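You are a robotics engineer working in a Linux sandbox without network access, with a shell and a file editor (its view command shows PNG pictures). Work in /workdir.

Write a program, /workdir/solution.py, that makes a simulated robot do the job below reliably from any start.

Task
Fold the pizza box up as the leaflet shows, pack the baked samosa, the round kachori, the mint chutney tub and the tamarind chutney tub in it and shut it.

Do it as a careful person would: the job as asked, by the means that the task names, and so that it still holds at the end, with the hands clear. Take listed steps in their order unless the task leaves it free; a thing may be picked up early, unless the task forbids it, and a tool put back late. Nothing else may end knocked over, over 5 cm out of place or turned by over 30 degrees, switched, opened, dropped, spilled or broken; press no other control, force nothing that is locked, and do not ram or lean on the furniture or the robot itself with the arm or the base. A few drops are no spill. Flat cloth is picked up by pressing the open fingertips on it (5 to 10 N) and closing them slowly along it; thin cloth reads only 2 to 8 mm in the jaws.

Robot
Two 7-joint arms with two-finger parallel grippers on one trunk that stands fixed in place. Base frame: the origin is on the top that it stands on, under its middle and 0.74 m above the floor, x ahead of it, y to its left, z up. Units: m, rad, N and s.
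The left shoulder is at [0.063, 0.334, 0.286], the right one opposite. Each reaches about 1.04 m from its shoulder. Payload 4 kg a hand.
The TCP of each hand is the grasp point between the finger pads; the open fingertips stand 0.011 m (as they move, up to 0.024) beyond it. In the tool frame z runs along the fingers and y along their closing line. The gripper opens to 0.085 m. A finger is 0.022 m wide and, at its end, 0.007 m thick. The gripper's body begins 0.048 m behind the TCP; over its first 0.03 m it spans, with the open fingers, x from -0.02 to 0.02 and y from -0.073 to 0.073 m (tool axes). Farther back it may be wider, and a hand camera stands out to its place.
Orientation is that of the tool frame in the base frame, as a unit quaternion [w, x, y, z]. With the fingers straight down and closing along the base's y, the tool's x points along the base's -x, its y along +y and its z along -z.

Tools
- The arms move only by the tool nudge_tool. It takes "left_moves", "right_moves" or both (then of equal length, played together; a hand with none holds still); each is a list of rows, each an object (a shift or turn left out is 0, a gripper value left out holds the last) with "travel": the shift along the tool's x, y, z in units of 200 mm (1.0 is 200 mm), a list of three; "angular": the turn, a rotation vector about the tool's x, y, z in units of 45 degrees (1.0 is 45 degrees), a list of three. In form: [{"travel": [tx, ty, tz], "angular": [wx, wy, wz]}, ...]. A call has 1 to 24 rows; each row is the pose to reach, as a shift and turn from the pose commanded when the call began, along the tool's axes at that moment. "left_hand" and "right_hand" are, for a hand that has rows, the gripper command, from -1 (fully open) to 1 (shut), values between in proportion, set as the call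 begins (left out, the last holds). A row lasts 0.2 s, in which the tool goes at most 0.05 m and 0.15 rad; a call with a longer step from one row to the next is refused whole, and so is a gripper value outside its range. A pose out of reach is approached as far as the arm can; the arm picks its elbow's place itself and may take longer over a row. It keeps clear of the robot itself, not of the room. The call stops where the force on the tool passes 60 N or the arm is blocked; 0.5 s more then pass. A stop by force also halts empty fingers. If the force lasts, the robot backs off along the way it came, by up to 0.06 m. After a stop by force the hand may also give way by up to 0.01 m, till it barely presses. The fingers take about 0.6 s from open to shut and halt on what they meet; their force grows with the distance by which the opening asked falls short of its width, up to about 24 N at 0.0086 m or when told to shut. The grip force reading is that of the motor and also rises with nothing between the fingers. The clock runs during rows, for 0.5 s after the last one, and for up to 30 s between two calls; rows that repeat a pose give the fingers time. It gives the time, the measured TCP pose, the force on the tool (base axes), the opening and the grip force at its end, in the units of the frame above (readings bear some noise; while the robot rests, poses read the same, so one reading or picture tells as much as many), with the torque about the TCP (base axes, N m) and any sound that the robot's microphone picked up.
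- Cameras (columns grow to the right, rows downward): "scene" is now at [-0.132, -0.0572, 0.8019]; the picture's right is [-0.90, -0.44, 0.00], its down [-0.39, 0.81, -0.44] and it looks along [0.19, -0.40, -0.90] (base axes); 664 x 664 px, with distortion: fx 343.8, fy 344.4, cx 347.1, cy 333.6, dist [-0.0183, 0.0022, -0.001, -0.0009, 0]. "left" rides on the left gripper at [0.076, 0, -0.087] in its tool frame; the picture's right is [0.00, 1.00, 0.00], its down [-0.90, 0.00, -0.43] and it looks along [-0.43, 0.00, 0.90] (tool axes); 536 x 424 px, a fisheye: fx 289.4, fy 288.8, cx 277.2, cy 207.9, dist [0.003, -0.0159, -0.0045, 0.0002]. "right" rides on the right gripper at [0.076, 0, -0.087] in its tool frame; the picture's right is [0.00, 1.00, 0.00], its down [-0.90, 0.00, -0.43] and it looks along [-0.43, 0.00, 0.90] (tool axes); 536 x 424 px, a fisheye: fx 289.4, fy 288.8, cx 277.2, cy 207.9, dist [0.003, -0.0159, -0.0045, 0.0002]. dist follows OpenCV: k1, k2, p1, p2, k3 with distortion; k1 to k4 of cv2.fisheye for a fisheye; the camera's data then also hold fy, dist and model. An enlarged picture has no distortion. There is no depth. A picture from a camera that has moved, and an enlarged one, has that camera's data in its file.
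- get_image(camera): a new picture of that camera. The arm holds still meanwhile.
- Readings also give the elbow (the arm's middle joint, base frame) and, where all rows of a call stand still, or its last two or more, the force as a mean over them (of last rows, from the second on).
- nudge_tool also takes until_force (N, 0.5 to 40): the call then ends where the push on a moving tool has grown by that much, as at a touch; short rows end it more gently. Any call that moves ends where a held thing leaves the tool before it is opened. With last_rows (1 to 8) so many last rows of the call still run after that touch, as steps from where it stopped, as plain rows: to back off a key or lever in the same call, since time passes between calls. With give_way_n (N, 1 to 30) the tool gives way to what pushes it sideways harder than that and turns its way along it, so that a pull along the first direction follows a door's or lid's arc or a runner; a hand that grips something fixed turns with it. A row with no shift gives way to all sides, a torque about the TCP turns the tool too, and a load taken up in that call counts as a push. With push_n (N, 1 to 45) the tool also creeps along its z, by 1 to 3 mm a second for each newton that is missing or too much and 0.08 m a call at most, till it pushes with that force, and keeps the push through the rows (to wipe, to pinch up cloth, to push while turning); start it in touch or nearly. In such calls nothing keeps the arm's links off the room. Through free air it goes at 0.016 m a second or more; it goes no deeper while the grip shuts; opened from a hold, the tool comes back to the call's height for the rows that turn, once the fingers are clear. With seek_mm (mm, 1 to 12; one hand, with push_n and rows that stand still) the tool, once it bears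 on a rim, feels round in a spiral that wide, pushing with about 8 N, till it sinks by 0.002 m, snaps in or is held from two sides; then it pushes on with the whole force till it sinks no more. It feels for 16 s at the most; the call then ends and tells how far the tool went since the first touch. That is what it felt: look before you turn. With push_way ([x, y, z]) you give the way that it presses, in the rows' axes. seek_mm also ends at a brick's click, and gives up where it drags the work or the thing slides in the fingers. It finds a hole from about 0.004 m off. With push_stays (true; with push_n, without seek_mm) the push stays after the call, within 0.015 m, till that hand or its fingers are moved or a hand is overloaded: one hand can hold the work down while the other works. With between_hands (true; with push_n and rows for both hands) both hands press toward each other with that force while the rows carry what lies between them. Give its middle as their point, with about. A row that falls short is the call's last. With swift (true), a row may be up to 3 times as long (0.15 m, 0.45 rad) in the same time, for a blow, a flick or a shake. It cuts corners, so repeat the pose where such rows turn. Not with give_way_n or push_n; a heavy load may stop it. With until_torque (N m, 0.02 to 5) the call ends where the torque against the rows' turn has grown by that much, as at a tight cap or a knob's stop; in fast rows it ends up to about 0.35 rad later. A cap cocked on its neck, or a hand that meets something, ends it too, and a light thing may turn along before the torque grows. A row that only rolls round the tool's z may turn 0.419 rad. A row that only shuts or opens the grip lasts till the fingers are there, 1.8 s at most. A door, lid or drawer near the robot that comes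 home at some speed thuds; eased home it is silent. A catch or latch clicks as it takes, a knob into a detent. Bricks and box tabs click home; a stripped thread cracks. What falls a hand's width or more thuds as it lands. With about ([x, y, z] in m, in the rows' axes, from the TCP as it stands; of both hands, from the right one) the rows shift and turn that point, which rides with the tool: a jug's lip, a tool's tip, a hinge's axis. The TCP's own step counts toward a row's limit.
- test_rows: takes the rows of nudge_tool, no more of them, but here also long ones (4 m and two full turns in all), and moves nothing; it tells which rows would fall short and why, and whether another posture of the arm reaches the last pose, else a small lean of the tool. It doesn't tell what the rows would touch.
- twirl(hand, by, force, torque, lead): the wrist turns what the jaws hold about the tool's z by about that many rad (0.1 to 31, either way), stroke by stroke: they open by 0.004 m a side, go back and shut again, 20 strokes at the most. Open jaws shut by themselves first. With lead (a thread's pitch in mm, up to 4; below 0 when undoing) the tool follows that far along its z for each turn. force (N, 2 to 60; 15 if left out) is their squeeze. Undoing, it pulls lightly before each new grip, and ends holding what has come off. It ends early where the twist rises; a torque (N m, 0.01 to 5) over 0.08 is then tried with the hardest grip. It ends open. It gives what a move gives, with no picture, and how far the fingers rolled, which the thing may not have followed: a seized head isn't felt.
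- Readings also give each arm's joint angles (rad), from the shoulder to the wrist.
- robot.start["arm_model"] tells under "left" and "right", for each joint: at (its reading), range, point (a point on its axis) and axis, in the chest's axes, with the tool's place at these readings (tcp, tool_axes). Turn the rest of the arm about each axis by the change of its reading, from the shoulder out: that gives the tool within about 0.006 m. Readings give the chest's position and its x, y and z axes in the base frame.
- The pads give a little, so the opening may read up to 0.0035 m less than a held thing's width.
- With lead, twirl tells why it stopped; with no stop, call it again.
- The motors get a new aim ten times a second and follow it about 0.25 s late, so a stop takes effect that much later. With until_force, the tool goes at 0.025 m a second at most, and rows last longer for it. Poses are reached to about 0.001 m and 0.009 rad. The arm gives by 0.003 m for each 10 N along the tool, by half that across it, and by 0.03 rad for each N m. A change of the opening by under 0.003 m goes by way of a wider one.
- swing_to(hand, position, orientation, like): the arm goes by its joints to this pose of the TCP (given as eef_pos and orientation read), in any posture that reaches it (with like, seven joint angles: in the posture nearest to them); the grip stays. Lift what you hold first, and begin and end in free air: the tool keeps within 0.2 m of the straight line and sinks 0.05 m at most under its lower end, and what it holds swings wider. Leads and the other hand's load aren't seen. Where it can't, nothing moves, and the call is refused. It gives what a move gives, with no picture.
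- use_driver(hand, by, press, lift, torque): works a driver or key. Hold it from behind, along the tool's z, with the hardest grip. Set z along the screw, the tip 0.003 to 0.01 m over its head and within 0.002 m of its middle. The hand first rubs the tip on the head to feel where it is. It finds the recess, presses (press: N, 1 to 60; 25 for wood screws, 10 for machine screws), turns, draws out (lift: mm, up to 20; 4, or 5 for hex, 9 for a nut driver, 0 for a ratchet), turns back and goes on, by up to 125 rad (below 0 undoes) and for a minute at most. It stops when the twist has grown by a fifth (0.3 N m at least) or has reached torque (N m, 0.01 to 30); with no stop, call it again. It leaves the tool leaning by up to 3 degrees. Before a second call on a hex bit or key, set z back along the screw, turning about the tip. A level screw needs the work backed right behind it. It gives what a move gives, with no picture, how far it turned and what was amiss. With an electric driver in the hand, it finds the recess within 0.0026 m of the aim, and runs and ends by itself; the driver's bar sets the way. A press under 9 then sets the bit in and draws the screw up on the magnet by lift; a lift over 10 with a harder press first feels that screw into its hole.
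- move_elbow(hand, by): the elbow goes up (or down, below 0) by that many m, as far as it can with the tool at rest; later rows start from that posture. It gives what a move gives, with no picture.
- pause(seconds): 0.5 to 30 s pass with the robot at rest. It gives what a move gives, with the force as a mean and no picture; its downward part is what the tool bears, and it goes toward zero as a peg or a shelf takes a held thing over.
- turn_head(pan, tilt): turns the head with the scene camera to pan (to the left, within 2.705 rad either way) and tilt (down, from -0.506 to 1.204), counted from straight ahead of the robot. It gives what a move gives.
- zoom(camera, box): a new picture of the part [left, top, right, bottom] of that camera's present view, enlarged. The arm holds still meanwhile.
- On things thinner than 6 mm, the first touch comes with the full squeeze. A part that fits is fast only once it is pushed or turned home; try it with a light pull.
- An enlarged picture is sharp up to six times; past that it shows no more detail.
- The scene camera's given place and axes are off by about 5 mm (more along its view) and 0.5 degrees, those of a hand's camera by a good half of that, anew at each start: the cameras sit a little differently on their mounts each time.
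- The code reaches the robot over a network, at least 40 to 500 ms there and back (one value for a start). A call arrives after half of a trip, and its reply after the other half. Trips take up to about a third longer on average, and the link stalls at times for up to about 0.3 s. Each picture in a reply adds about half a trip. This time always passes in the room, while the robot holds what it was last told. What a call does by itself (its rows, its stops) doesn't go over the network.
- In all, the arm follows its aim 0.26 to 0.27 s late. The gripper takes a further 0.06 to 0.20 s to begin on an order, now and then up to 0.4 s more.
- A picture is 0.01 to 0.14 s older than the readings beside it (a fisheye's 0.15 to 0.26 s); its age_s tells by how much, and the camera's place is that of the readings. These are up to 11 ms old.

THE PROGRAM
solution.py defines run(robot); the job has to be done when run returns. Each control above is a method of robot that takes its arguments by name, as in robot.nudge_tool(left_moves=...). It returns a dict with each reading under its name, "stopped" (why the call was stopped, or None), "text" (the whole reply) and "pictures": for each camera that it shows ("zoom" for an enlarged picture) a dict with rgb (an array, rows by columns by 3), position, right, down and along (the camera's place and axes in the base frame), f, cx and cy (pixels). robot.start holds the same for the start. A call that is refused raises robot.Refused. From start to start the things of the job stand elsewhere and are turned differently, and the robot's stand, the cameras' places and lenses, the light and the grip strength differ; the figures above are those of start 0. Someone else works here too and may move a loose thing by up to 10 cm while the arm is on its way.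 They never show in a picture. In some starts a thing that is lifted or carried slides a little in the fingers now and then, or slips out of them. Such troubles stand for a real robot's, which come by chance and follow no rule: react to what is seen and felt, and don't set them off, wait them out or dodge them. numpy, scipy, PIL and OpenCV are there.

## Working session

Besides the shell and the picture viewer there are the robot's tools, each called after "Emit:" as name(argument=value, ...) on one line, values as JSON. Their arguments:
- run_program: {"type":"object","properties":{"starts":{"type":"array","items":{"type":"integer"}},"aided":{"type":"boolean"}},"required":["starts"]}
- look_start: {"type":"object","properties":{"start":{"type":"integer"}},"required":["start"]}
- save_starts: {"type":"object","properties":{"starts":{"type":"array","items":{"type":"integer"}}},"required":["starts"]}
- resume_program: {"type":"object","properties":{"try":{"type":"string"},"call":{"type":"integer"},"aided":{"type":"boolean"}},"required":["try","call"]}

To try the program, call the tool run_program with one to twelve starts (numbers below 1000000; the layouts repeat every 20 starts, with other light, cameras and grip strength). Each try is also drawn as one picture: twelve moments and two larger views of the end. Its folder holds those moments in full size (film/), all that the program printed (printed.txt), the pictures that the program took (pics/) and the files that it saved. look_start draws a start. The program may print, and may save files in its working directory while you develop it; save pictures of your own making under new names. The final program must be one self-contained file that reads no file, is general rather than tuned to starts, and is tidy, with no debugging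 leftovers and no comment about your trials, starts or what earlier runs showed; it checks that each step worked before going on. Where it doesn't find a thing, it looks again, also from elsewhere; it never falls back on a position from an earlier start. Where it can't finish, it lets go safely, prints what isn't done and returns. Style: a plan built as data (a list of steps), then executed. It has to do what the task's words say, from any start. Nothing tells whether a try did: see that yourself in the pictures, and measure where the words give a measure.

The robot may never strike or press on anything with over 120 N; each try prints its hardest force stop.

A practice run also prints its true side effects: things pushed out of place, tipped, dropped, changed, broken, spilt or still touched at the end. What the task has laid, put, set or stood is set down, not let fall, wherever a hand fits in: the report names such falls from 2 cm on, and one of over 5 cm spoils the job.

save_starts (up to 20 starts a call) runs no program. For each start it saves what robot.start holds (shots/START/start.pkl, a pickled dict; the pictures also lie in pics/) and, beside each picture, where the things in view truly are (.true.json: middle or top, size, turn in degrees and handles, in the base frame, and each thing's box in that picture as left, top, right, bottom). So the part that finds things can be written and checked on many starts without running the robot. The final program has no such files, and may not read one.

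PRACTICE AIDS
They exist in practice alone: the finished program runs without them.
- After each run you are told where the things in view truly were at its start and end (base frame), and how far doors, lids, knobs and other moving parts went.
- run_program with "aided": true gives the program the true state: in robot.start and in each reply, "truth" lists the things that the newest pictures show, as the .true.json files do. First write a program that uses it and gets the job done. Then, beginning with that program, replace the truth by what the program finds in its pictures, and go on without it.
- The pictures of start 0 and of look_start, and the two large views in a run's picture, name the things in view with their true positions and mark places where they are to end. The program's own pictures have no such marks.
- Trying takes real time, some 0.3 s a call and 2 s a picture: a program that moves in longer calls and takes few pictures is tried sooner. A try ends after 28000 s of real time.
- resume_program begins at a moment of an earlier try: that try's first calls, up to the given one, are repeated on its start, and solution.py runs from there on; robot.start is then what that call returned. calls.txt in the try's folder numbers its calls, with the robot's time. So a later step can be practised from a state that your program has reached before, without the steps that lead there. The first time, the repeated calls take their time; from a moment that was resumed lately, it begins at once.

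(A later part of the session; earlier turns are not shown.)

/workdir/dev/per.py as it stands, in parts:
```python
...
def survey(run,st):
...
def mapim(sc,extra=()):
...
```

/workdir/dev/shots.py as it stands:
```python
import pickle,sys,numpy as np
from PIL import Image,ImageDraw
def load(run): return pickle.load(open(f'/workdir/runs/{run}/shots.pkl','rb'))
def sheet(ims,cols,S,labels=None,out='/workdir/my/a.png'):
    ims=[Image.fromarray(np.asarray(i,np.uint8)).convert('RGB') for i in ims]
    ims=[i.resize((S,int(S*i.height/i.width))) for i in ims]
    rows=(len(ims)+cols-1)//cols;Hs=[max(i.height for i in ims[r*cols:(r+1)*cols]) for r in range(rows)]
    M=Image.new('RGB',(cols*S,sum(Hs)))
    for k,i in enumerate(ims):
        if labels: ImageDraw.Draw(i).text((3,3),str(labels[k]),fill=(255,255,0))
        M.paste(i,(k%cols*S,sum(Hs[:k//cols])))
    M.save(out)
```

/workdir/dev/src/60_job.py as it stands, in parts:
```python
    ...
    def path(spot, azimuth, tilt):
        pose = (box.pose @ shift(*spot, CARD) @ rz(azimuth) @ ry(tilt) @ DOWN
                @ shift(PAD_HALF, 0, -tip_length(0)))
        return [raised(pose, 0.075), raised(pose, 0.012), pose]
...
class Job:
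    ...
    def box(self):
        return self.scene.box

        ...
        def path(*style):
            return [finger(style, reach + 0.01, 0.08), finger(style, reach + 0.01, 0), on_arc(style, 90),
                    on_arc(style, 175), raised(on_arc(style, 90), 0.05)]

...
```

```bash
cd /workdir; cat dev/sim.py | head -220; cat runs/039_start3/printed.txt | cut -c1-220 | head -120
```

```text
# my own rough MuJoCo model of the card and two floating hands, for trying out strokes
import glob, numpy as np, mujoco, cv2
from scipy.spatial import ConvexHull
S = {}
exec("".join(open(f).read() for f in sorted(glob.glob('/workdir/dev/src/[0-2]*.py'))), S)
globals().update({k: v for k, v in S.items() if not k.startswith('__')})
np.set_printoptions(precision=3, suppress=True, linewidth=200)
def s(v): return " ".join("%.6g" % x for x in np.ravel(v))
def quat(P):
    x, y, z, w = Rotation.from_matrix(P[:3, :3]).as_quat(); return s([w, x, y, z])
NAMES = [n for n in PANELS if n != "floor"]
def brief(n): return "".join(w[0] for w in n.split()) if n != "flap" else "fl"
ITEMS = dict(a=(0.028, 0.0135), b=(0.028, 0.013), c=(0.024, 0.016), d=(0.024, 0.016))
TAB = .052
SOFT = [.005, .95, .99]
def make(mu, pad_mu, fixed, items, edge):
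    assets = []
    def mesh(name, v): assets.append(f'<mesh name="{name}" vertex="{s(v)}"/>'); return f'type="mesh" mesh="{name}"'
    def body(n):
        p = PANELS[n]; v = [(x, y, z) for x, y in p.outline for z in (-CARD / 2, CARD / 2)]
        o = p.outline
        if len(o) == 4 and abs(o[0, 1] - o[1, 1]) < 1e-9: g = f'type="box" pos="{s(list((o.min(0)+o.max(0))/2)+[0])}" size="{s(list((o.max(0)-o.min(0))/2)+[CARD/2])}"'
        else: g = mesh(brief(n), v)
        j = ('' if fixed == 2 else '<freejoint name="box"/>') if n == "floor" else f'<joint name="{n}" axis="0 -1 0" range="-172 172" armature="{2e-5 if "ear" in n else 6e-5}" damping="{.001 if "ear" in n else .004}" solreflimit=".004 1" solreffriction=".004 1" solimpfriction=".99 .999 .001"/>'
        x = ("".join(f'<geom name="tab {k}" type="box" pos="{(TAB+.048)/2} {y} 0" size="{(TAB-.048)/2} .017 .0015" mass="1e-5" contype="4" conaffinity="0" friction="{mu}"/>' for k, y in (("a", .05), ("b", -.05))) if n == "inner wall" else
             f'<geom name="slot plate" type="box" pos="0 {-.0878+.04} 0" size=".08 .04 .0015" mass="1e-5" contype="0" conaffinity="4" friction="{mu}"/>' if n == "floor" else "")
        j += x
        return (f'<body name="{n}" pos="{s(p.crease[:3,3])}" quat="{quat(p.crease)}">{j}<geom name="{n}" {g} density="{170*(250 if n=="floor" and fixed else 1)}" friction="{mu}" {'contype="0" conaffinity="0"' if fixed == 2 and ("back" in n or "wing" in n or n in ("lid", "flap")) else ""}/>'
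                + "".join(body(c) for c in PANELS if PANELS[c].parent == n) + '</body>')
    hands = acts = eq = ""
    for h in HANDS:
        fing = ""
        for sg, t in ((1, "p"), (-1, "m")):
            fol = [(x, sg * y, z) for x in (-.0115, .0115) for y, z in ((.004, -.020), (.009, -.020), (.004, -.040), (.018, -.035), (.012, -.066), (.040, -.046), (.040, -.062))]
            fing += f'''<body name="{h}{t}"><joint name="{h}{t}y" type="slide" axis="0 {sg} 0" armature="1" damping="250"/><joint name="{h}{t}z" type="slide" axis="0 0 1" armature="1"/>
              <geom name="{h}{t}pad" class="h" type="box" size=".011 .00375 .01875" pos="0 {sg*.00375} -.01875" priority="1" friction="{pad_mu}"/>
              <geom name="{h}{t}fol" class="h" {mesh(h+t, fol)}/><geom name="{h}{t}cou" class="h" type="box" size=".0135 .008 .02" pos="0 {sg*.036} -.078"/></body>'''
            acts += f'<position name="{h}{t}y" joint="{h}{t}y" kp="5600" forcerange="-24 24"/><position name="{h}{t}z" joint="{h}{t}z" kp="50000" kv="300"/>'
        eq += f'<joint joint1="{h}py" joint2="{h}my" solref=".004 1"/>'
        js = "".join(f'<joint name="{h}{i}" type="slide" axis="{s(np.eye(3)[i])}" frictionloss="1.0" armature="3" solimpfriction=".99 .999 .001"/>' for i in range(3)) + "".join(f'<joint name="{h}{3+i}" axis="{s(np.eye(3)[2-i])}" armature=".03"/>' for i in range(3))
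        acts += "".join(f'<position name="{h}{i}" joint="{h}{i}" kp="{2100 if i<3 else 33}" kv="{160 if i<3 else 2}"/>' for i in range(6))
        hands += f'''<body name="{h}0" gravcomp="1">{js}<inertial pos="0 0 0" mass=".01" diaginertia="1e-5 1e-5 1e-5"/><body name="{h}" quat="{quat(DOWN)}">
          <geom name="{h}body" class="h" type="box" size=".03 .0375 .04" pos="0 0 -.088"/><geom name="{h}wrist" class="h" type="box" size=".04 .04 .08" pos="0 0 -.2"/>
          <geom name="{h}cam" class="h" type="box" size=".014 .02 .015" pos=".076 0 -.1"/>{fing}</body></body>'''
    food = "".join(f'<body name="{n}" pos="{.035*(1 if i%2 else -1)} {.035*(1 if i//2 else -1)} {z+.0031}"><freejoint/><geom name="{n}" type="box" size="{r*.85} {r*.85} {z}" mass="{items/4}" friction=".6"/></body>' for i, (n, (r, z)) in enumerate(ITEMS.items())) if items else ""
    box = body("floor")
    return f'''<mujoco><option timestep=".001" integrator="implicitfast" cone="elliptic" impratio="10"/>
    <default><geom solref="{SOFT[0]} 1" solimp="{SOFT[1]} {SOFT[2]} .001"/><default class="h"><geom mass="1e-4" contype="2" conaffinity="1" friction=".5"/></default></default>
    <asset>{"".join(assets)}</asset><worldbody><geom name="table" type="plane" size="1 1 .1" friction=".38" priority="2"/>{box}{food}{hands}</worldbody>
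    <contact>{"".join(f'<exclude body1="floor" body2="{n}"/>' for n in PANELS if PANELS[n].parent == "floor")}</contact><equality>{eq}</equality><actuator>{acts}</actuator></mujoco>'''

class Sim:
    def __init__(m_, rest={}, mu=0.5, pad_mu=0.8, fixed=False, items=0, err=0.0, seed=0, My=0.2, band=0.008, now={}, locked=False, edge=None):
        self = m_
        self.m = m = mujoco.MjModel.from_xml_string(make(mu, pad_mu, fixed, items, edge)); self.d = d = mujoco.MjData(m)
        self.rng = np.random.default_rng(seed); self.err = err
        self.J = np.array([m.joint(n).id for n in NAMES]); self.Q = m.jnt_qposadr[self.J]
        self.My = np.array([My / 4 if "ear" in n else My for n in NAMES])
        m.dof_frictionloss[m.jnt_dofadr[self.J]] = band * self.My / 0.2
        self.rest = np.array([rest.get(n, 0.) for n in NAMES])
        self.peak = np.where(self.rest != 0, np.sign(self.rest) * (abs(self.rest) / .53 + 10), 20.)
        d.qpos[self.Q] = np.radians([now.get(n, r) for n, r in zip(NAMES, self.rest)])
        self.locked = locked; self.aim = {}; self.width = {}; self.film = []; self.t = 0; self.fmax = 0; self.bias = {h: np.zeros(3) for h in HANDS}
        self.A = {h: [m.actuator(f"{h}{i}").id for i in range(6)] for h in HANDS}
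        self.HQ = {h: [m.joint(f"{h}{i}").qposadr[0] for i in range(6)] for h in HANDS}
        self.G = {h: [m.actuator(f"{h}{t}").id for t in ("py", "my", "pz", "mz")] for h in HANDS}
        self.GQ = {h: [m.joint(f"{h}{t}").qposadr[0] for t in ("py", "my", "pz", "mz")] for h in HANDS}
        self.put("left", shift(-.5, 0, .5) @ DOWN, 0); self.put("right", shift(.5, 0, .5) @ DOWN, 0)
    def six(self, h, P, near=None):
        e = Rotation.from_matrix(P[:3, :3] @ DOWN[:3, :3]).as_euler("ZYX")
        if near is not None: e[0] = near[3] + (e[0] - near[3] + np.pi) % (2 * np.pi) - np.pi
        return np.r_[P[:3, 3], e]
    def put(self, h, P, w):
        d = self.d; d.qpos[self.HQ[h]] = d.ctrl[self.A[h]] = self.six(h, P); self.aim[h] = P; self.width[h] = w
        d.qpos[self.GQ[h]] = d.ctrl[self.G[h]] = [w / 2, w / 2, tip_length(w), tip_length(w)]; self.bias[h] = np.zeros(3); self.crease(); mujoco.mj_forward(self.m, d)
    def crease(self):
        m, d = self.m, self.d; a = np.degrees(d.qpos[self.Q])
        k = self.My / np.maximum(abs(self.peak - self.rest), 20)
        fwd = (abs(a) > abs(self.peak)) & (abs(k * (a - self.rest)) > self.My)
        self.peak = np.where(fwd, a, self.peak); self.rest = np.where(fwd, np.sign(a) * np.minimum(.53 * (abs(a) - 10), abs(a) - 20), self.rest)
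        back = ~fwd & (abs(k * (a - self.rest)) > self.My * 1.001)
        self.rest = np.where(back, a - np.sign(a - self.rest) * self.My / k, self.rest)
        m.jnt_stiffness[self.J] = np.degrees(self.My / np.maximum(abs(self.peak - self.rest), 20)); m.qpos_spring[self.Q] = np.radians(self.rest)
        if not self.locked and abs(a[0] - 90) < 6 and abs(a[:3].sum() - 270) < 12 and a[1] > 82:
            tip = place(inv(self.body("floor")) @ self.body("inner wall"), (0.049, 0, 0))
            if abs(tip[1] + .0898) < .002: self.locked = True
        if self.locked: m.jnt_stiffness[self.J[:3]] = 10; m.qpos_spring[self.Q[:3]] = np.pi / 2
    def body(self, n):
        b = self.d.body(n); return frame(b.xmat.reshape(3, 3), b.xpos)
    def pose(self, h): return self.body(h)
    def opening(self, h): return self.d.qpos[self.GQ[h][:2]].sum()
    def force(self, h):
        f = np.zeros(3); c6 = np.zeros(6)
        for i, c in enumerate(self.d.contact):
            for g, sg in ((c.geom1, -1), (c.geom2, 1)):
                if self.m.geom(g).name.startswith(h) and " " not in self.m.geom(g).name:
                    mujoco.mj_contactForce(self.m, self.d, i, c6); f += sg * c.frame.reshape(3, 3).T @ c6[:3]
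        return f
    def touching(self, least=1.0):
        out = {}; c6 = np.zeros(6)
        for i, c in enumerate(self.d.contact):
            mujoco.mj_contactForce(self.m, self.d, i, c6); k = "/".join(brief(n) if " " in n else n for n in (self.m.geom(c.geom1).name, self.m.geom(c.geom2).name))
            out[k] = out.get(k, 0) + c6[0]
        return " ".join(f"{k}:{v:.0f}" for k, v in out.items() if v > least)
    @property
    def angles(self): return dict(zip(NAMES, np.degrees(self.d.qpos[self.Q])))
    def box(self): return Box(self.body("floor") @ shift(z=-CARD / 2), self.angles)
    def both(self, paths, widths={}, stride=0.046, after=0.3):
        rows = {h: through(self.aim[h], p, stride) for h, p in paths.items()}; d = self.d
        self.width.update(widths)
        for h in rows: self.bias[h] = 0.6 * self.bias[h] + 0.8 * self.rng.normal(0, self.err, 3)
        for i in range(max(map(len, rows.values())) + 1):
            a = {h: d.ctrl[self.A[h]].copy() for h in rows}; last = i == max(map(len, rows.values()))
            b = {h: self.six(h, shift(*self.bias[h]) @ r[min(i, len(r) - 1)], a[h]) for h, r in rows.items()}
            n = int(after * 100) if last else 20
            for k in range(n):
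                for h in rows: d.ctrl[self.A[h]] = a[h] + (b[h] - a[h]) * (k + 1) / n
                for h in HANDS:
                    w = self.width[h]; g = d.ctrl[self.G[h][0]]; g += np.clip((w / 2 if w > 0 else -.005) - g, -.0007, .0007)
                    o = max(self.opening(h), 0); d.ctrl[self.G[h]] = [max(g, 0) if o < .001 else g] * 2 + [tip_length(o)] * 2
                self.crease(); mujoco.mj_step(self.m, d, 10)
            self.fmax = max([self.fmax] + [norm(self.force(h)) for h in rows])
        for h, r in rows.items(): self.aim[h] = r[-1]
    def go(self, h, poses, width=None, stride=0.046, after=0.3): self.both({h: poses}, {} if width is None else {h: width}, stride, after)
    def text(self, only=None): return " ".join(f"{brief(n)}={a:.0f}" for n, a in self.angles.items() if abs(a) > 1.5 and (only is None or brief(n) in only.split())) + " LOCK" * self.locked
    def note(self, tag, h=None, only=None):
        print(tag, self.text(only), *(["F", self.force(h).round(1)] if h else []), "|", self.touching()); self.snap(tag)
    def snap(self, tag):
        m, d = self.m, self.d; faces = []
        for g in range(1, m.ngeom):
            if m.geom_type[g] == 6: v = np.array([(x, y, z) for x in (-1, 1) for y in (-1, 1) for z in (-1, 1)]) * m.geom_size[g]
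            else: i = m.geom_dataid[g]; v = m.mesh_vert[m.mesh_vertadr[i]:m.mesh_vertadr[i] + m.mesh_vertnum[i]]
            n = m.geom(g).name
            faces.append((v @ d.geom_xmat[g].reshape(3, 3).T + d.geom_xpos[g], (0, 0, 200) if "ear" in n else (0, 150, 0) if "wing" in n else (200, 0, 200) if "side" in n else (0, 90, 160) if n in PANELS else (200, 120, 0) if n.startswith("left") else (60, 60, 60)))
        self.film.append((tag, faces))
    def save(self, views=((90, 0),), centre=(0, 0, .05), span=.3, size=330, cols=4):
        ims = []
        for tag, faces in self.film:
            for az, el in views:
                r, u = np.array([cos(az), sin(az), 0]), np.array([-sin(az) * sin(el), cos(az) * sin(el), cos(el)])
                im = np.full((size, size, 3), 255, np.uint8)
                for v, col in faces:
                    p = np.c_[(v - centre) @ r, -(v - centre) @ u] / span * size + size / 2
                    cv2.polylines(im, [cv2.convexHull((p * 16).astype(np.int32))], True, col, 1, cv2.LINE_AA, 4)
                cv2.putText(im, str(tag), (3, 12), 0, .45, (0, 0, 0)); im[-1] = im[:, -1] = 128; ims.append(im)
        ims += [ims[0] * 0 + 255] * (-len(ims) % cols)
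        cv2.imwrite('/workdir/my/a.png', np.vstack([np.hstack(ims[i:i + cols]) for i in range(0, len(ims), cols)]))
def poker(spot, lean=0, stoop=0, flip=1):
    return (spot @ rx(lean) @ ry(-stoop) @ shift(PAD_HALF, PAD_THICK * np.sign(lean), tip_length(0)) @ rz(90 + 90 * flip) @ DOWN)
def back_face(crease, u, z, width, lean=0, stoop=0, flip=1):
    return (crease @ shift(u, 0, z) @ rx(lean) @ ry(-stoop) @ shift(width / 2 + PAD_THICK, PAD_HALF * np.sign(lean), tip_length(width)) @ rz(90 * flip) @ DOWN)
B0 = Box(np.eye(4))
T0 1797985636.1197143
  team ('left', ((30, 0), 1)) holder [ 0.    -0.072  0.005] [-0.01  0.26  0.97] cpu 0.6
380s swept: fw=90 wt=93 iw=86 rs=90 rfe=90 rbe=171 ls=90 lfe=90 lbe=85 | off [1. 0.] 0.0 tilt 0 F [-1.9  3.  -0.2] H 37.7 w 0.0 
385s released: fw=90 wt=93 iw=86 rs=90 rfe=90 rbe=101 ls=90 lfe=90 lbe=85 | off [1. 0.] 0.0 tilt 0 F [-0.8  0.5  0. ] H 37.6 w 0.0 
386s off: fw=90 wt=93 iw=86 rs=90 rfe=90 rbe=101 ls=90 lfe=90 lbe=85 | off [1. 0.] 0.0 tilt 0 
  test_rows says no
resync left [0.0048 0.0067 0.0023]
  team ('left', ((20, 0), 1)) holder [ 0.045 -0.022  0.005] [-0.13 -0.22  0.97] cpu 0.6
412s swept: fw=90 wt=93 iw=86 rs=90 rfe=90 rbe=101 ls=89 lfe=90 lbe=156 | off [-4. -3.] 3.0 tilt 0 F [ 6.6  1.1 -0.7] H 38.6 w 0.0 
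416s released: fw=90 wt=93 iw=86 rs=90 rfe=90 rbe=101 ls=90 lfe=90 lbe=91 | off [-3. -3.] 3.0 tilt 0 F [ 0.5 -0.1 -0.2] H 39.1 w 0.0 
417s off: fw=90 wt=93 iw=86 rs=90 rfe=90 rbe=101 ls=90 lfe=90 lbe=91 | off [-3. -3.] 3.0 tilt 0 
-- raise_lid
resync left [-0.0043 -0.0035  0.0005]
  team ('left', (0.04, 12, 1, 35)) holder [ 0.044 -0.03   0.005] [-0.13 -0.22  0.97] cpu 0.7
432s caught: fw=90 wt=93 iw=86 rs=90 rfe=90 rbe=101 ls=90 lfe=90 lbe=91 | off [-3. -3.] 3.0 tilt 0 F [-0.4 10.   9.1] H 35.6 w 0.0 0.221 0.0047 -0.0026 
434s scrubbed: fw=90 wt=93 iw=86 l=28 f=25 rs=90 rfe=90 rbe=101 ls=90 lfe=90 lbe=91 | off [-3. -4.] 3.0 tilt 0 F [-0.6 10.2  6.1] H 35.6 w 0.0 
436s off: fw=90 wt=93 iw=86 l=28 f=9 rs=90 rfe=90 rbe=101 ls=90 lfe=90 lbe=91 | off [-3. -4.] 3.0 tilt 0 F [ 0.1 -0.3 -0.2] H 34.6 w 0.0 
440s lifting: fw=90 wt=93 iw=86 l=35 f=12 rs=90 rfe=90 rbe=101 ls=90 lfe=90 lbe=91 | off [-3. -4.] 3.0 tilt 0 F [-1.2  0.6 -0.3] H 34.8 w 0.0 
442s up: fw=90 wt=93 iw=86 bw=78 l=37 f=12 rs=90 rfe=90 rbe=101 ls=90 lfe=90 lbe=91 | off [-3. -4.] 3.0 tilt 0 F [0.3 0.1 0.5] H 35.4 w 0.0 
446s released: fw=90 wt=93 iw=86 bw=26 l=37 f=11 rs=90 rfe=90 rbe=101 ls=90 lfe=90 lbe=91 | off [-3. -4.] 3.0 tilt 0 F [-0.3 -0.3  0.7] H 35.0 w 0.0 
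452s looked: fw=90 wt=93 iw=86 bw=26 l=14 f=11 rs=90 rfe=90 rbe=101 ls=90 lfe=90 lbe=91 | off [ 0. -0.] -0.0 tilt 0 
-- fold_on_lid right wing
resync right [-0.0046  0.0026 -0.0002]
  team ('right', (-0.01, 0, 0, 1)) holder [-0.007  0.208  0.077] [-0.73 -0.34  0.59] cpu 0.8
464s rocked: fw=90 wt=93 iw=86 bw=20 l=6 f=11 rs=90 rfe=90 rbe=101 ls=90 lfe=90 lbe=91 | off [-0.4753 -5.2849] 0.0 tilt 26 F [-1.1  0.2  0.2] H 38.8 w 0.0 
469s caught: fw=90 wt=93 iw=86 bw=20 l=6 f=11 rs=90 rfe=90 rbe=101 rw=4 ls=90 lfe=90 lbe=91 | off [-0.4753 -5.2849] 0.0 tilt 26 F [16.3 -2.3 -0.6] H 37.1 w 0.0 0.0424 0.0145 -0.0045 
472s scrubbed: fw=90 wt=93 iw=86 bw=20 l=6 f=11 rs=90 rfe=90 rbe=101 rw=9 ls=90 lfe=90 lbe=91 | off [-0.4753 -5.2849] 0.0 tilt 26 F [-0.4 -0.2 -0.8] H 37.2 w 0.0 
474s lifted: fw=90 wt=93 iw=86 bw=20 l=6 f=11 rs=90 rfe=90 rbe=101 rw=61 ls=90 lfe=90 lbe=91 | off [-0.4753 -5.2849] 0.0 tilt 26 F [ 4.7  0.7 -0.4] H 37.7 w 0.0 
482s crushed: fw=90 wt=93 iw=86 bw=20 l=5 f=11 rs=90 rfe=90 rbe=101 rw=172 ls=90 lfe=90 lbe=91 | off [-0.4753 -5.2849] 0.0 tilt 25 F [-0.9  1.1 12. ] H 38.1 w 0.0 
485s released: fw=90 wt=93 iw=86 bw=20 l=5 f=11 rs=90 rfe=90 rbe=101 rw=101 ls=90 lfe=90 lbe=91 | off [-0.4753 -5.2849] 0.0 tilt 25 F [-0.4 -0.2 -0.2] H 37.3 w 0.0 
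492s looked: fw=90 wt=93 iw=86 bw=19 l=9 f=11 rs=90 rfe=90 rbe=101 rw=101 ls=90 lfe=90 lbe=91 | off [-0.  0.] -0.0 tilt 0 
-- fold_on_lid left wing
resync right [ 0.0033 -0.0047 -0.0011]
  team ('right', (-0.01, 0, 0, 1)) holder [0.008 0.219 0.061] [ 0.73 -0.3   0.61] cpu 0.9
513s rocked: fw=90 wt=93 iw=86 bw=19 l=5 f=11 rs=90 rfe=90 rbe=101 rw=100 ls=90 lfe=90 lbe=91 | off [-0.5276  1.2154] 0.0 tilt 24 F [0.3 0.2 0.1] H 42.8 w 0.0 
516s caught: fw=90 wt=93 iw=86 bw=19 l=5 f=11 rs=90 rfe=90 rbe=101 rw=100 ls=90 lfe=90 lbe=91 | off [-0.5276  1.2154] 0.0 tilt 24 F [-18.5   0.4  11.5] H 43.1 w 0.0 0.0419 0.0088 -0.0028 
519s scrubbed: fw=90 wt=93 iw=86 bw=19 l=5 f=11 rs=90 rfe=90 rbe=101 rw=100 ls=90 lfe=90 lbe=91 lw=6 | off [0.471  1.1631] 0.0 tilt 24 F [ 0.5 -0.5  6.5] H 43.1 w 0.0 
522s lifted: fw=90 wt=93 iw=86 bw=19 l=5 f=11 rs=90 rfe=90 rbe=101 rw=100 ls=90 lfe=90 lbe=91 lw=61 | off [0.471  1.1631] 0.0 tilt 24 F [-7.6 -0.3  3.8] H 41.9 w 0.0 
530s crushed: fw=90 wt=93 iw=86 bw=19 l=5 f=11 rs=90 rfe=90 rbe=101 rw=100 ls=90 lfe=90 lbe=91 lw=172 | off [0.471  1.1631] 0.0 tilt 24 F [-0.3 -2.4 16.9] H 43.1 w 0.0 
533s released: fw=90 wt=93 iw=86 bw=19 l=5 f=11 rs=90 rfe=90 rbe=101 rw=100 ls=90 lfe=90 lbe=91 lw=101 | off [0.471  1.1631] 0.0 tilt 24 F [ 0.1 -0.  -0.6] H 41.7 w 0.0 
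543s looked: fw=90 wt=93 iw=86 bw=18 l=8 f=11 rs=90 rfe=90 rbe=101 rw=100 ls=90 lfe=90 lbe=91 lw=101 | off [-0.  0.] -0.0 tilt 0 
-- fold_on_lid flap
  team ('left', (0.0, 12, 0, 1)) holder [-0.022  0.227  0.059] [ 0.51 -0.61  0.61] cpu 0.9
566s rocked: fw=90 wt=93 iw=86 bw=18 l=5 f=11 rs=90 rfe=90 rbe=101 rw=100 ls=90 lfe=90 lbe=91 lw=101 | off [0.471  2.1469] 0.0 tilt 23 F [-0.1 -0.9  0.5] H 36.9 w 0.0 
569s caught: fw=90 wt=93 iw=86 bw=18 l=5 f=11 rs=90 rfe=90 rbe=101 rw=100 ls=90 lfe=90 lbe=91 lw=101 | off [0.471  2.1469] 0.0 tilt 23 F [ 0.3 17.1  9.2] H 36.8 w 0.0 0.0429 0.0092 -0.0036 
572s scrubbed: fw=90 wt=93 iw=86 bw=18 l=5 f=15 rs=90 rfe=90 rbe=101 rw=100 ls=90 lfe=90 lbe=91 lw=101 | off [0.471  2.1469] 0.0 tilt 23 F [-0.3  0.6  3.1] H 36.4 w 0.0 
575s lifted: fw=90 wt=93 iw=86 bw=18 l=5 f=68 rs=90 rfe=90 rbe=101 rw=100 ls=90 lfe=90 lbe=91 lw=101 | off [0.471  2.1469] 0.0 tilt 23 F [-0.8  3.3  0.2] H 37.6 w 0.0 
576s crushed: fw=90 wt=93 iw=86 bw=18 l=5 f=108 rs=90 rfe=90 rbe=101 rw=100 ls=90 lfe=90 lbe=91 lw=101 | off [0.471  2.1469] 0.0 tilt 23 F [0.8 2.7 1.2] H 37.6 w 0.0 
579s released: fw=90 wt=93 iw=86 bw=18 l=5 f=53 rs=90 rfe=90 rbe=101 rw=100 ls=90 lfe=90 lbe=91 lw=101 | off [0.471  2.1469] 0.0 tilt 23 F [-0.  -0.2  0.7] H 36.7 w 0.0 
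588s looked: fw=90 wt=93 iw=86 bw=18 l=8 f=53 rs=90 rfe=90 rbe=101 rw=100 ls=90 lfe=90 lbe=91 lw=101 | off [-0.  0.] -0.0 tilt 0 
resync right [0.0023 0.0047 0.0002]
598s lifted: fw=90 wt=93 iw=86 bw=18 l=8 f=53 rs=90 rfe=90 rbe=101 rw=100 ls=90 lfe=90 lbe=91 lw=101 | off [-0.  0.] -0.0 tilt 0 F [ 0.4  0.1 -1. ] H -0.2 w 0.0491 0.0491 
no way to the box
617s lifted: fw=90 wt=93 iw=86 bw=18 l=8 f=53 rs=90 rfe=90 rbe=101 rw=100 ls=90 lfe=90 lbe=91 lw=101 | off [-0.  0.] -0.0 tilt 0 F [-0.8 -0.8 -1.4] H -0.1 w 0.0519 0.0519 
624s down: fw=90 wt=93 iw=86 bw=18 l=8 f=53 rs=90 rfe=90 rbe=101 rw=100 ls=90 lfe=90 lbe=91 lw=101 | off [-0.  0.] -0.0 tilt 0 F [-0.9 -0.4 -0.6] H -1.0 w 0.0519 
626s placed: fw=90 wt=93 iw=86 bw=18 l=8 f=53 rs=90 rfe=90 rbe=101 rw=100 ls=90 lfe=90 lbe=91 lw=101 | off [-0.  0.] -0.0 tilt 0 F [-0.4 -0.1  0.5] H 0.5 w 0.0662 [ 0.0353 -0.0339  0.019 ] 
647s lifted: fw=90 wt=93 iw=86 bw=18 l=8 f=53 rs=90 rfe=90 rbe=101 rw=100 ls=90 lfe=90 lbe=91 lw=101 | off [-0.  0.] -0.0 tilt 0 F [ 0.1  0.4 -0.5] H -0.2 w 0.0477 0.0477 
652s down: fw=90 wt=93 iw=86 bw=18 l=8 f=53 rs=90 rfe=90 rbe=101 rw=100 ls=90 lfe=90 lbe=91 lw=101 | off [-0.  0.] -0.0 tilt 0 F [-0.1  0.3 -1.8] H 0.9 w 0.0477 
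655s placed: fw=90 wt=93 iw=86 bw=18 l=8 f=53 rs=90 rfe=90 rbe=101 rw=100 ls=90 lfe=90 lbe=91 lw=101 | off [-0.  0.] -0.0 tilt 0 F [ 0.2 -0.   0.4] H 0.2 w 0.0619 [-0.035  -0.0372  0.022 ] 
664s lifted: fw=90 wt=93 iw=86 bw=18 l=8 f=53 rs=90 rfe=90 rbe=101 rw=100 ls=90 lfe=90 lbe=91 lw=101 | off [-0.  0.] -0.0 tilt 0 F [-0.2 -0.7  1. ] H 0.4 w 0.0476 0.0476 
676s down: fw=90 wt=93 iw=86 bw=18 l=8 f=53 rs=90 rfe=90 rbe=101 rw=100 ls=90 lfe=90 lbe=91 lw=101 | off [-0.  0.] -0.0 tilt 0 F [ 0.5  0.4 -0.2] H -0.2 w 0.0476 
678s placed: fw=90 wt=93 iw=86 bw=18 l=8 f=53 rs=90 rfe=90 rbe=101 rw=100 ls=90 lfe=90 lbe=91 lw=101 | off [-0.  0.] -0.0 tilt 0 F [0.  0.1 0.4] H -0.1 w 0.0622 [0.0368 0.0331 0.021 ] 
resync left [ 0.0064 -0.0019  0.0031]
690s looked: fw=90 wt=93 iw=86 bw=18 l=8 f=53 rs=90 rfe=90 rbe=101 rw=100 ls=90 lfe=90 lbe=91 lw=101 | off [-0.  0.] -0.0 tilt 0 
-- shut
  shut left (0, 0, 1) (0, -20, 1)
resync left [-0.0054  0.0019 -0.0011]
705s 58: fw=90 wt=93 iw=86 bw=18 l=18 f=54 rs=90 rfe=90 rbe=101 rw=100 ls=90 lfe=90 lbe=91 lw=101 | off [-0.157  -2.9959] -0.0 tilt 0 F [-0.6 -1.   0.3] H -0.9 w 0.0001 
705s 58: fw=90 wt=93 iw=86 bw=18 l=18 f=54 rs=90 rfe=90 rbe=101 rw=100 ls=90 lfe=90 lbe=91 lw=101 | off [-0.157  -2.9959] -0.0 tilt 0 F [-0.8  0.  -0.9] H 0.3 w 0.0002 
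708s upright: fw=90 wt=93 iw=86 bw=86 l=32 f=54 rs=90 rfe=90 rbe=101 rw=100 ls=90 lfe=90 lbe=91 lw=101 | off [-0.157  -2.9959] -0.0 tilt 0 F [-0.1  0.7 -0.3] H 1.2 w 0.0002 
708s upright: fw=90 wt=93 iw=86 bw=86 l=32 f=54 rs=90 rfe=90 rbe=101 rw=100 ls=90 lfe=90 lbe=91 lw=101 | off [-0.157  -2.9959] -0.0 tilt 0 F [-0.4  0.   1.2] H -0.3 w 0.0001 
712s down: fw=90 wt=93 iw=86 bw=90 l=68 f=53 rs=90 rfe=90 rbe=101 rw=100 ls=90 lfe=90 lbe=91 lw=101 | off [-0.157  -2.9959] -0.0 tilt 0 F [0.  0.7 0.9] H -1.2 w 0.0002 
715s tucked: fw=90 wt=93 iw=86 bw=90 l=66 f=116 rs=90 rfe=90 rbe=101 rw=100 ls=90 lfe=90 lbe=91 lw=101 | off [-0.2093 -3.9945] -0.0 tilt 0 F [ 0.5 -2.1 -0.7] H 4.5 w 0.0001 
716s 166: fw=90 wt=93 iw=86 bw=90 l=73 f=120 rs=90 rfe=90 rbe=101 rw=100 ls=90 lfe=90 lbe=91 lw=101 | off [ 0.7893 -4.0469] -0.0 tilt 0 F [0.3 1.7 3.6] H -0.8 w 0.0002 
718s 171: fw=90 wt=93 iw=86 bw=90 l=78 f=119 rs=90 rfe=90 rbe=101 rw=100 ls=90 lfe=90 lbe=91 lw=101 | off [ 0.7893 -4.0469] -0.0 tilt 0 F [0.7 2.2 4.5] H -0.7 w 0.0002 
720s 176: fw=90 wt=93 iw=86 bw=89 l=84 f=105 rs=90 rfe=90 rbe=101 rw=100 ls=90 lfe=90 lbe=91 lw=101 | off [ 0.7893 -4.0469] -0.0 tilt 0 F [-0.7  4.4  7.2] H 0.3 w 0.0002 
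730s pressed: fw=90 wt=93 iw=86 bw=90 l=92 f=88 rs=90 rfe=90 rbe=101 rw=100 ls=90 lfe=90 lbe=91 lw=101 | off [ 0.7893 -4.0469] -0.0 tilt 0 F [ 0.6  0.7 11. ] H 0.5 w 0.0002 
732s shut: fw=90 wt=93 iw=86 bw=88 l=94 f=86 rs=90 rfe=90 rbe=101 rw=100 ls=90 lfe=90 lbe=91 lw=101 | off [ 0.7893 -4.0469] -0.0 tilt 0 F [-0.1 -0.4 -1. ] H -0.6 w 0.0002 
743s looked: fw=90 wt=93 iw=86 bw=88 l=94 f=86 rs=90 rfe=90 rbe=90 rw=100 ls=90 lfe=90 lbe=90 lw=101 | off [0. 0.] -0.0 tilt 0 
752s end: fw=90 wt=93 iw=86 bw=88 l=94 f=86 rs=90 rfe=90 rbe=90 rw=100 ls=90 lfe=90 lbe=90 lw=101 | off [0. 0.] -0.0 tilt 0 F [-0.3  0.  -0.3] H -0.4 w 0.0001 
T1 1797986559.7153716
```

```bash
cd /workdir; cat > dev/mk_scenes.py <<'EOF'
import sys;sys.path.insert(0,'/workdir/dev')
from per import *
ims=[];out={}
for st in (0,1,2,3,5,6,11,14,17,18,23,43):
    t=time.time()
    sc,P,S,G,fixes,rig=survey(f'035_start{st}',st)
    out[st]=dict(sc.__dict__,box=sc.box.pose)
    ims.append(mapim(sc));print(st,time.time()-t)
pickle.dump(out,open('/workdir/my/scenes.pkl','wb'))
sheet([i[30:-90,:] for i in ims],3,640,(0,1,2,3,5,6,11,14,17,18,23,43))
EOF
python3 dev/mk_scenes.py
```

```text
0 4.8076112270355225
1 4.779678821563721
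2 4.468590021133423
3 4.227503538131714
5 4.032535076141357
6 3.3136532306671143
11 4.217121362686157
14 4.385919570922852
17 4.389849662780762
18 4.656073570251465
23 4.443697214126587
43 4.380998134613037
```

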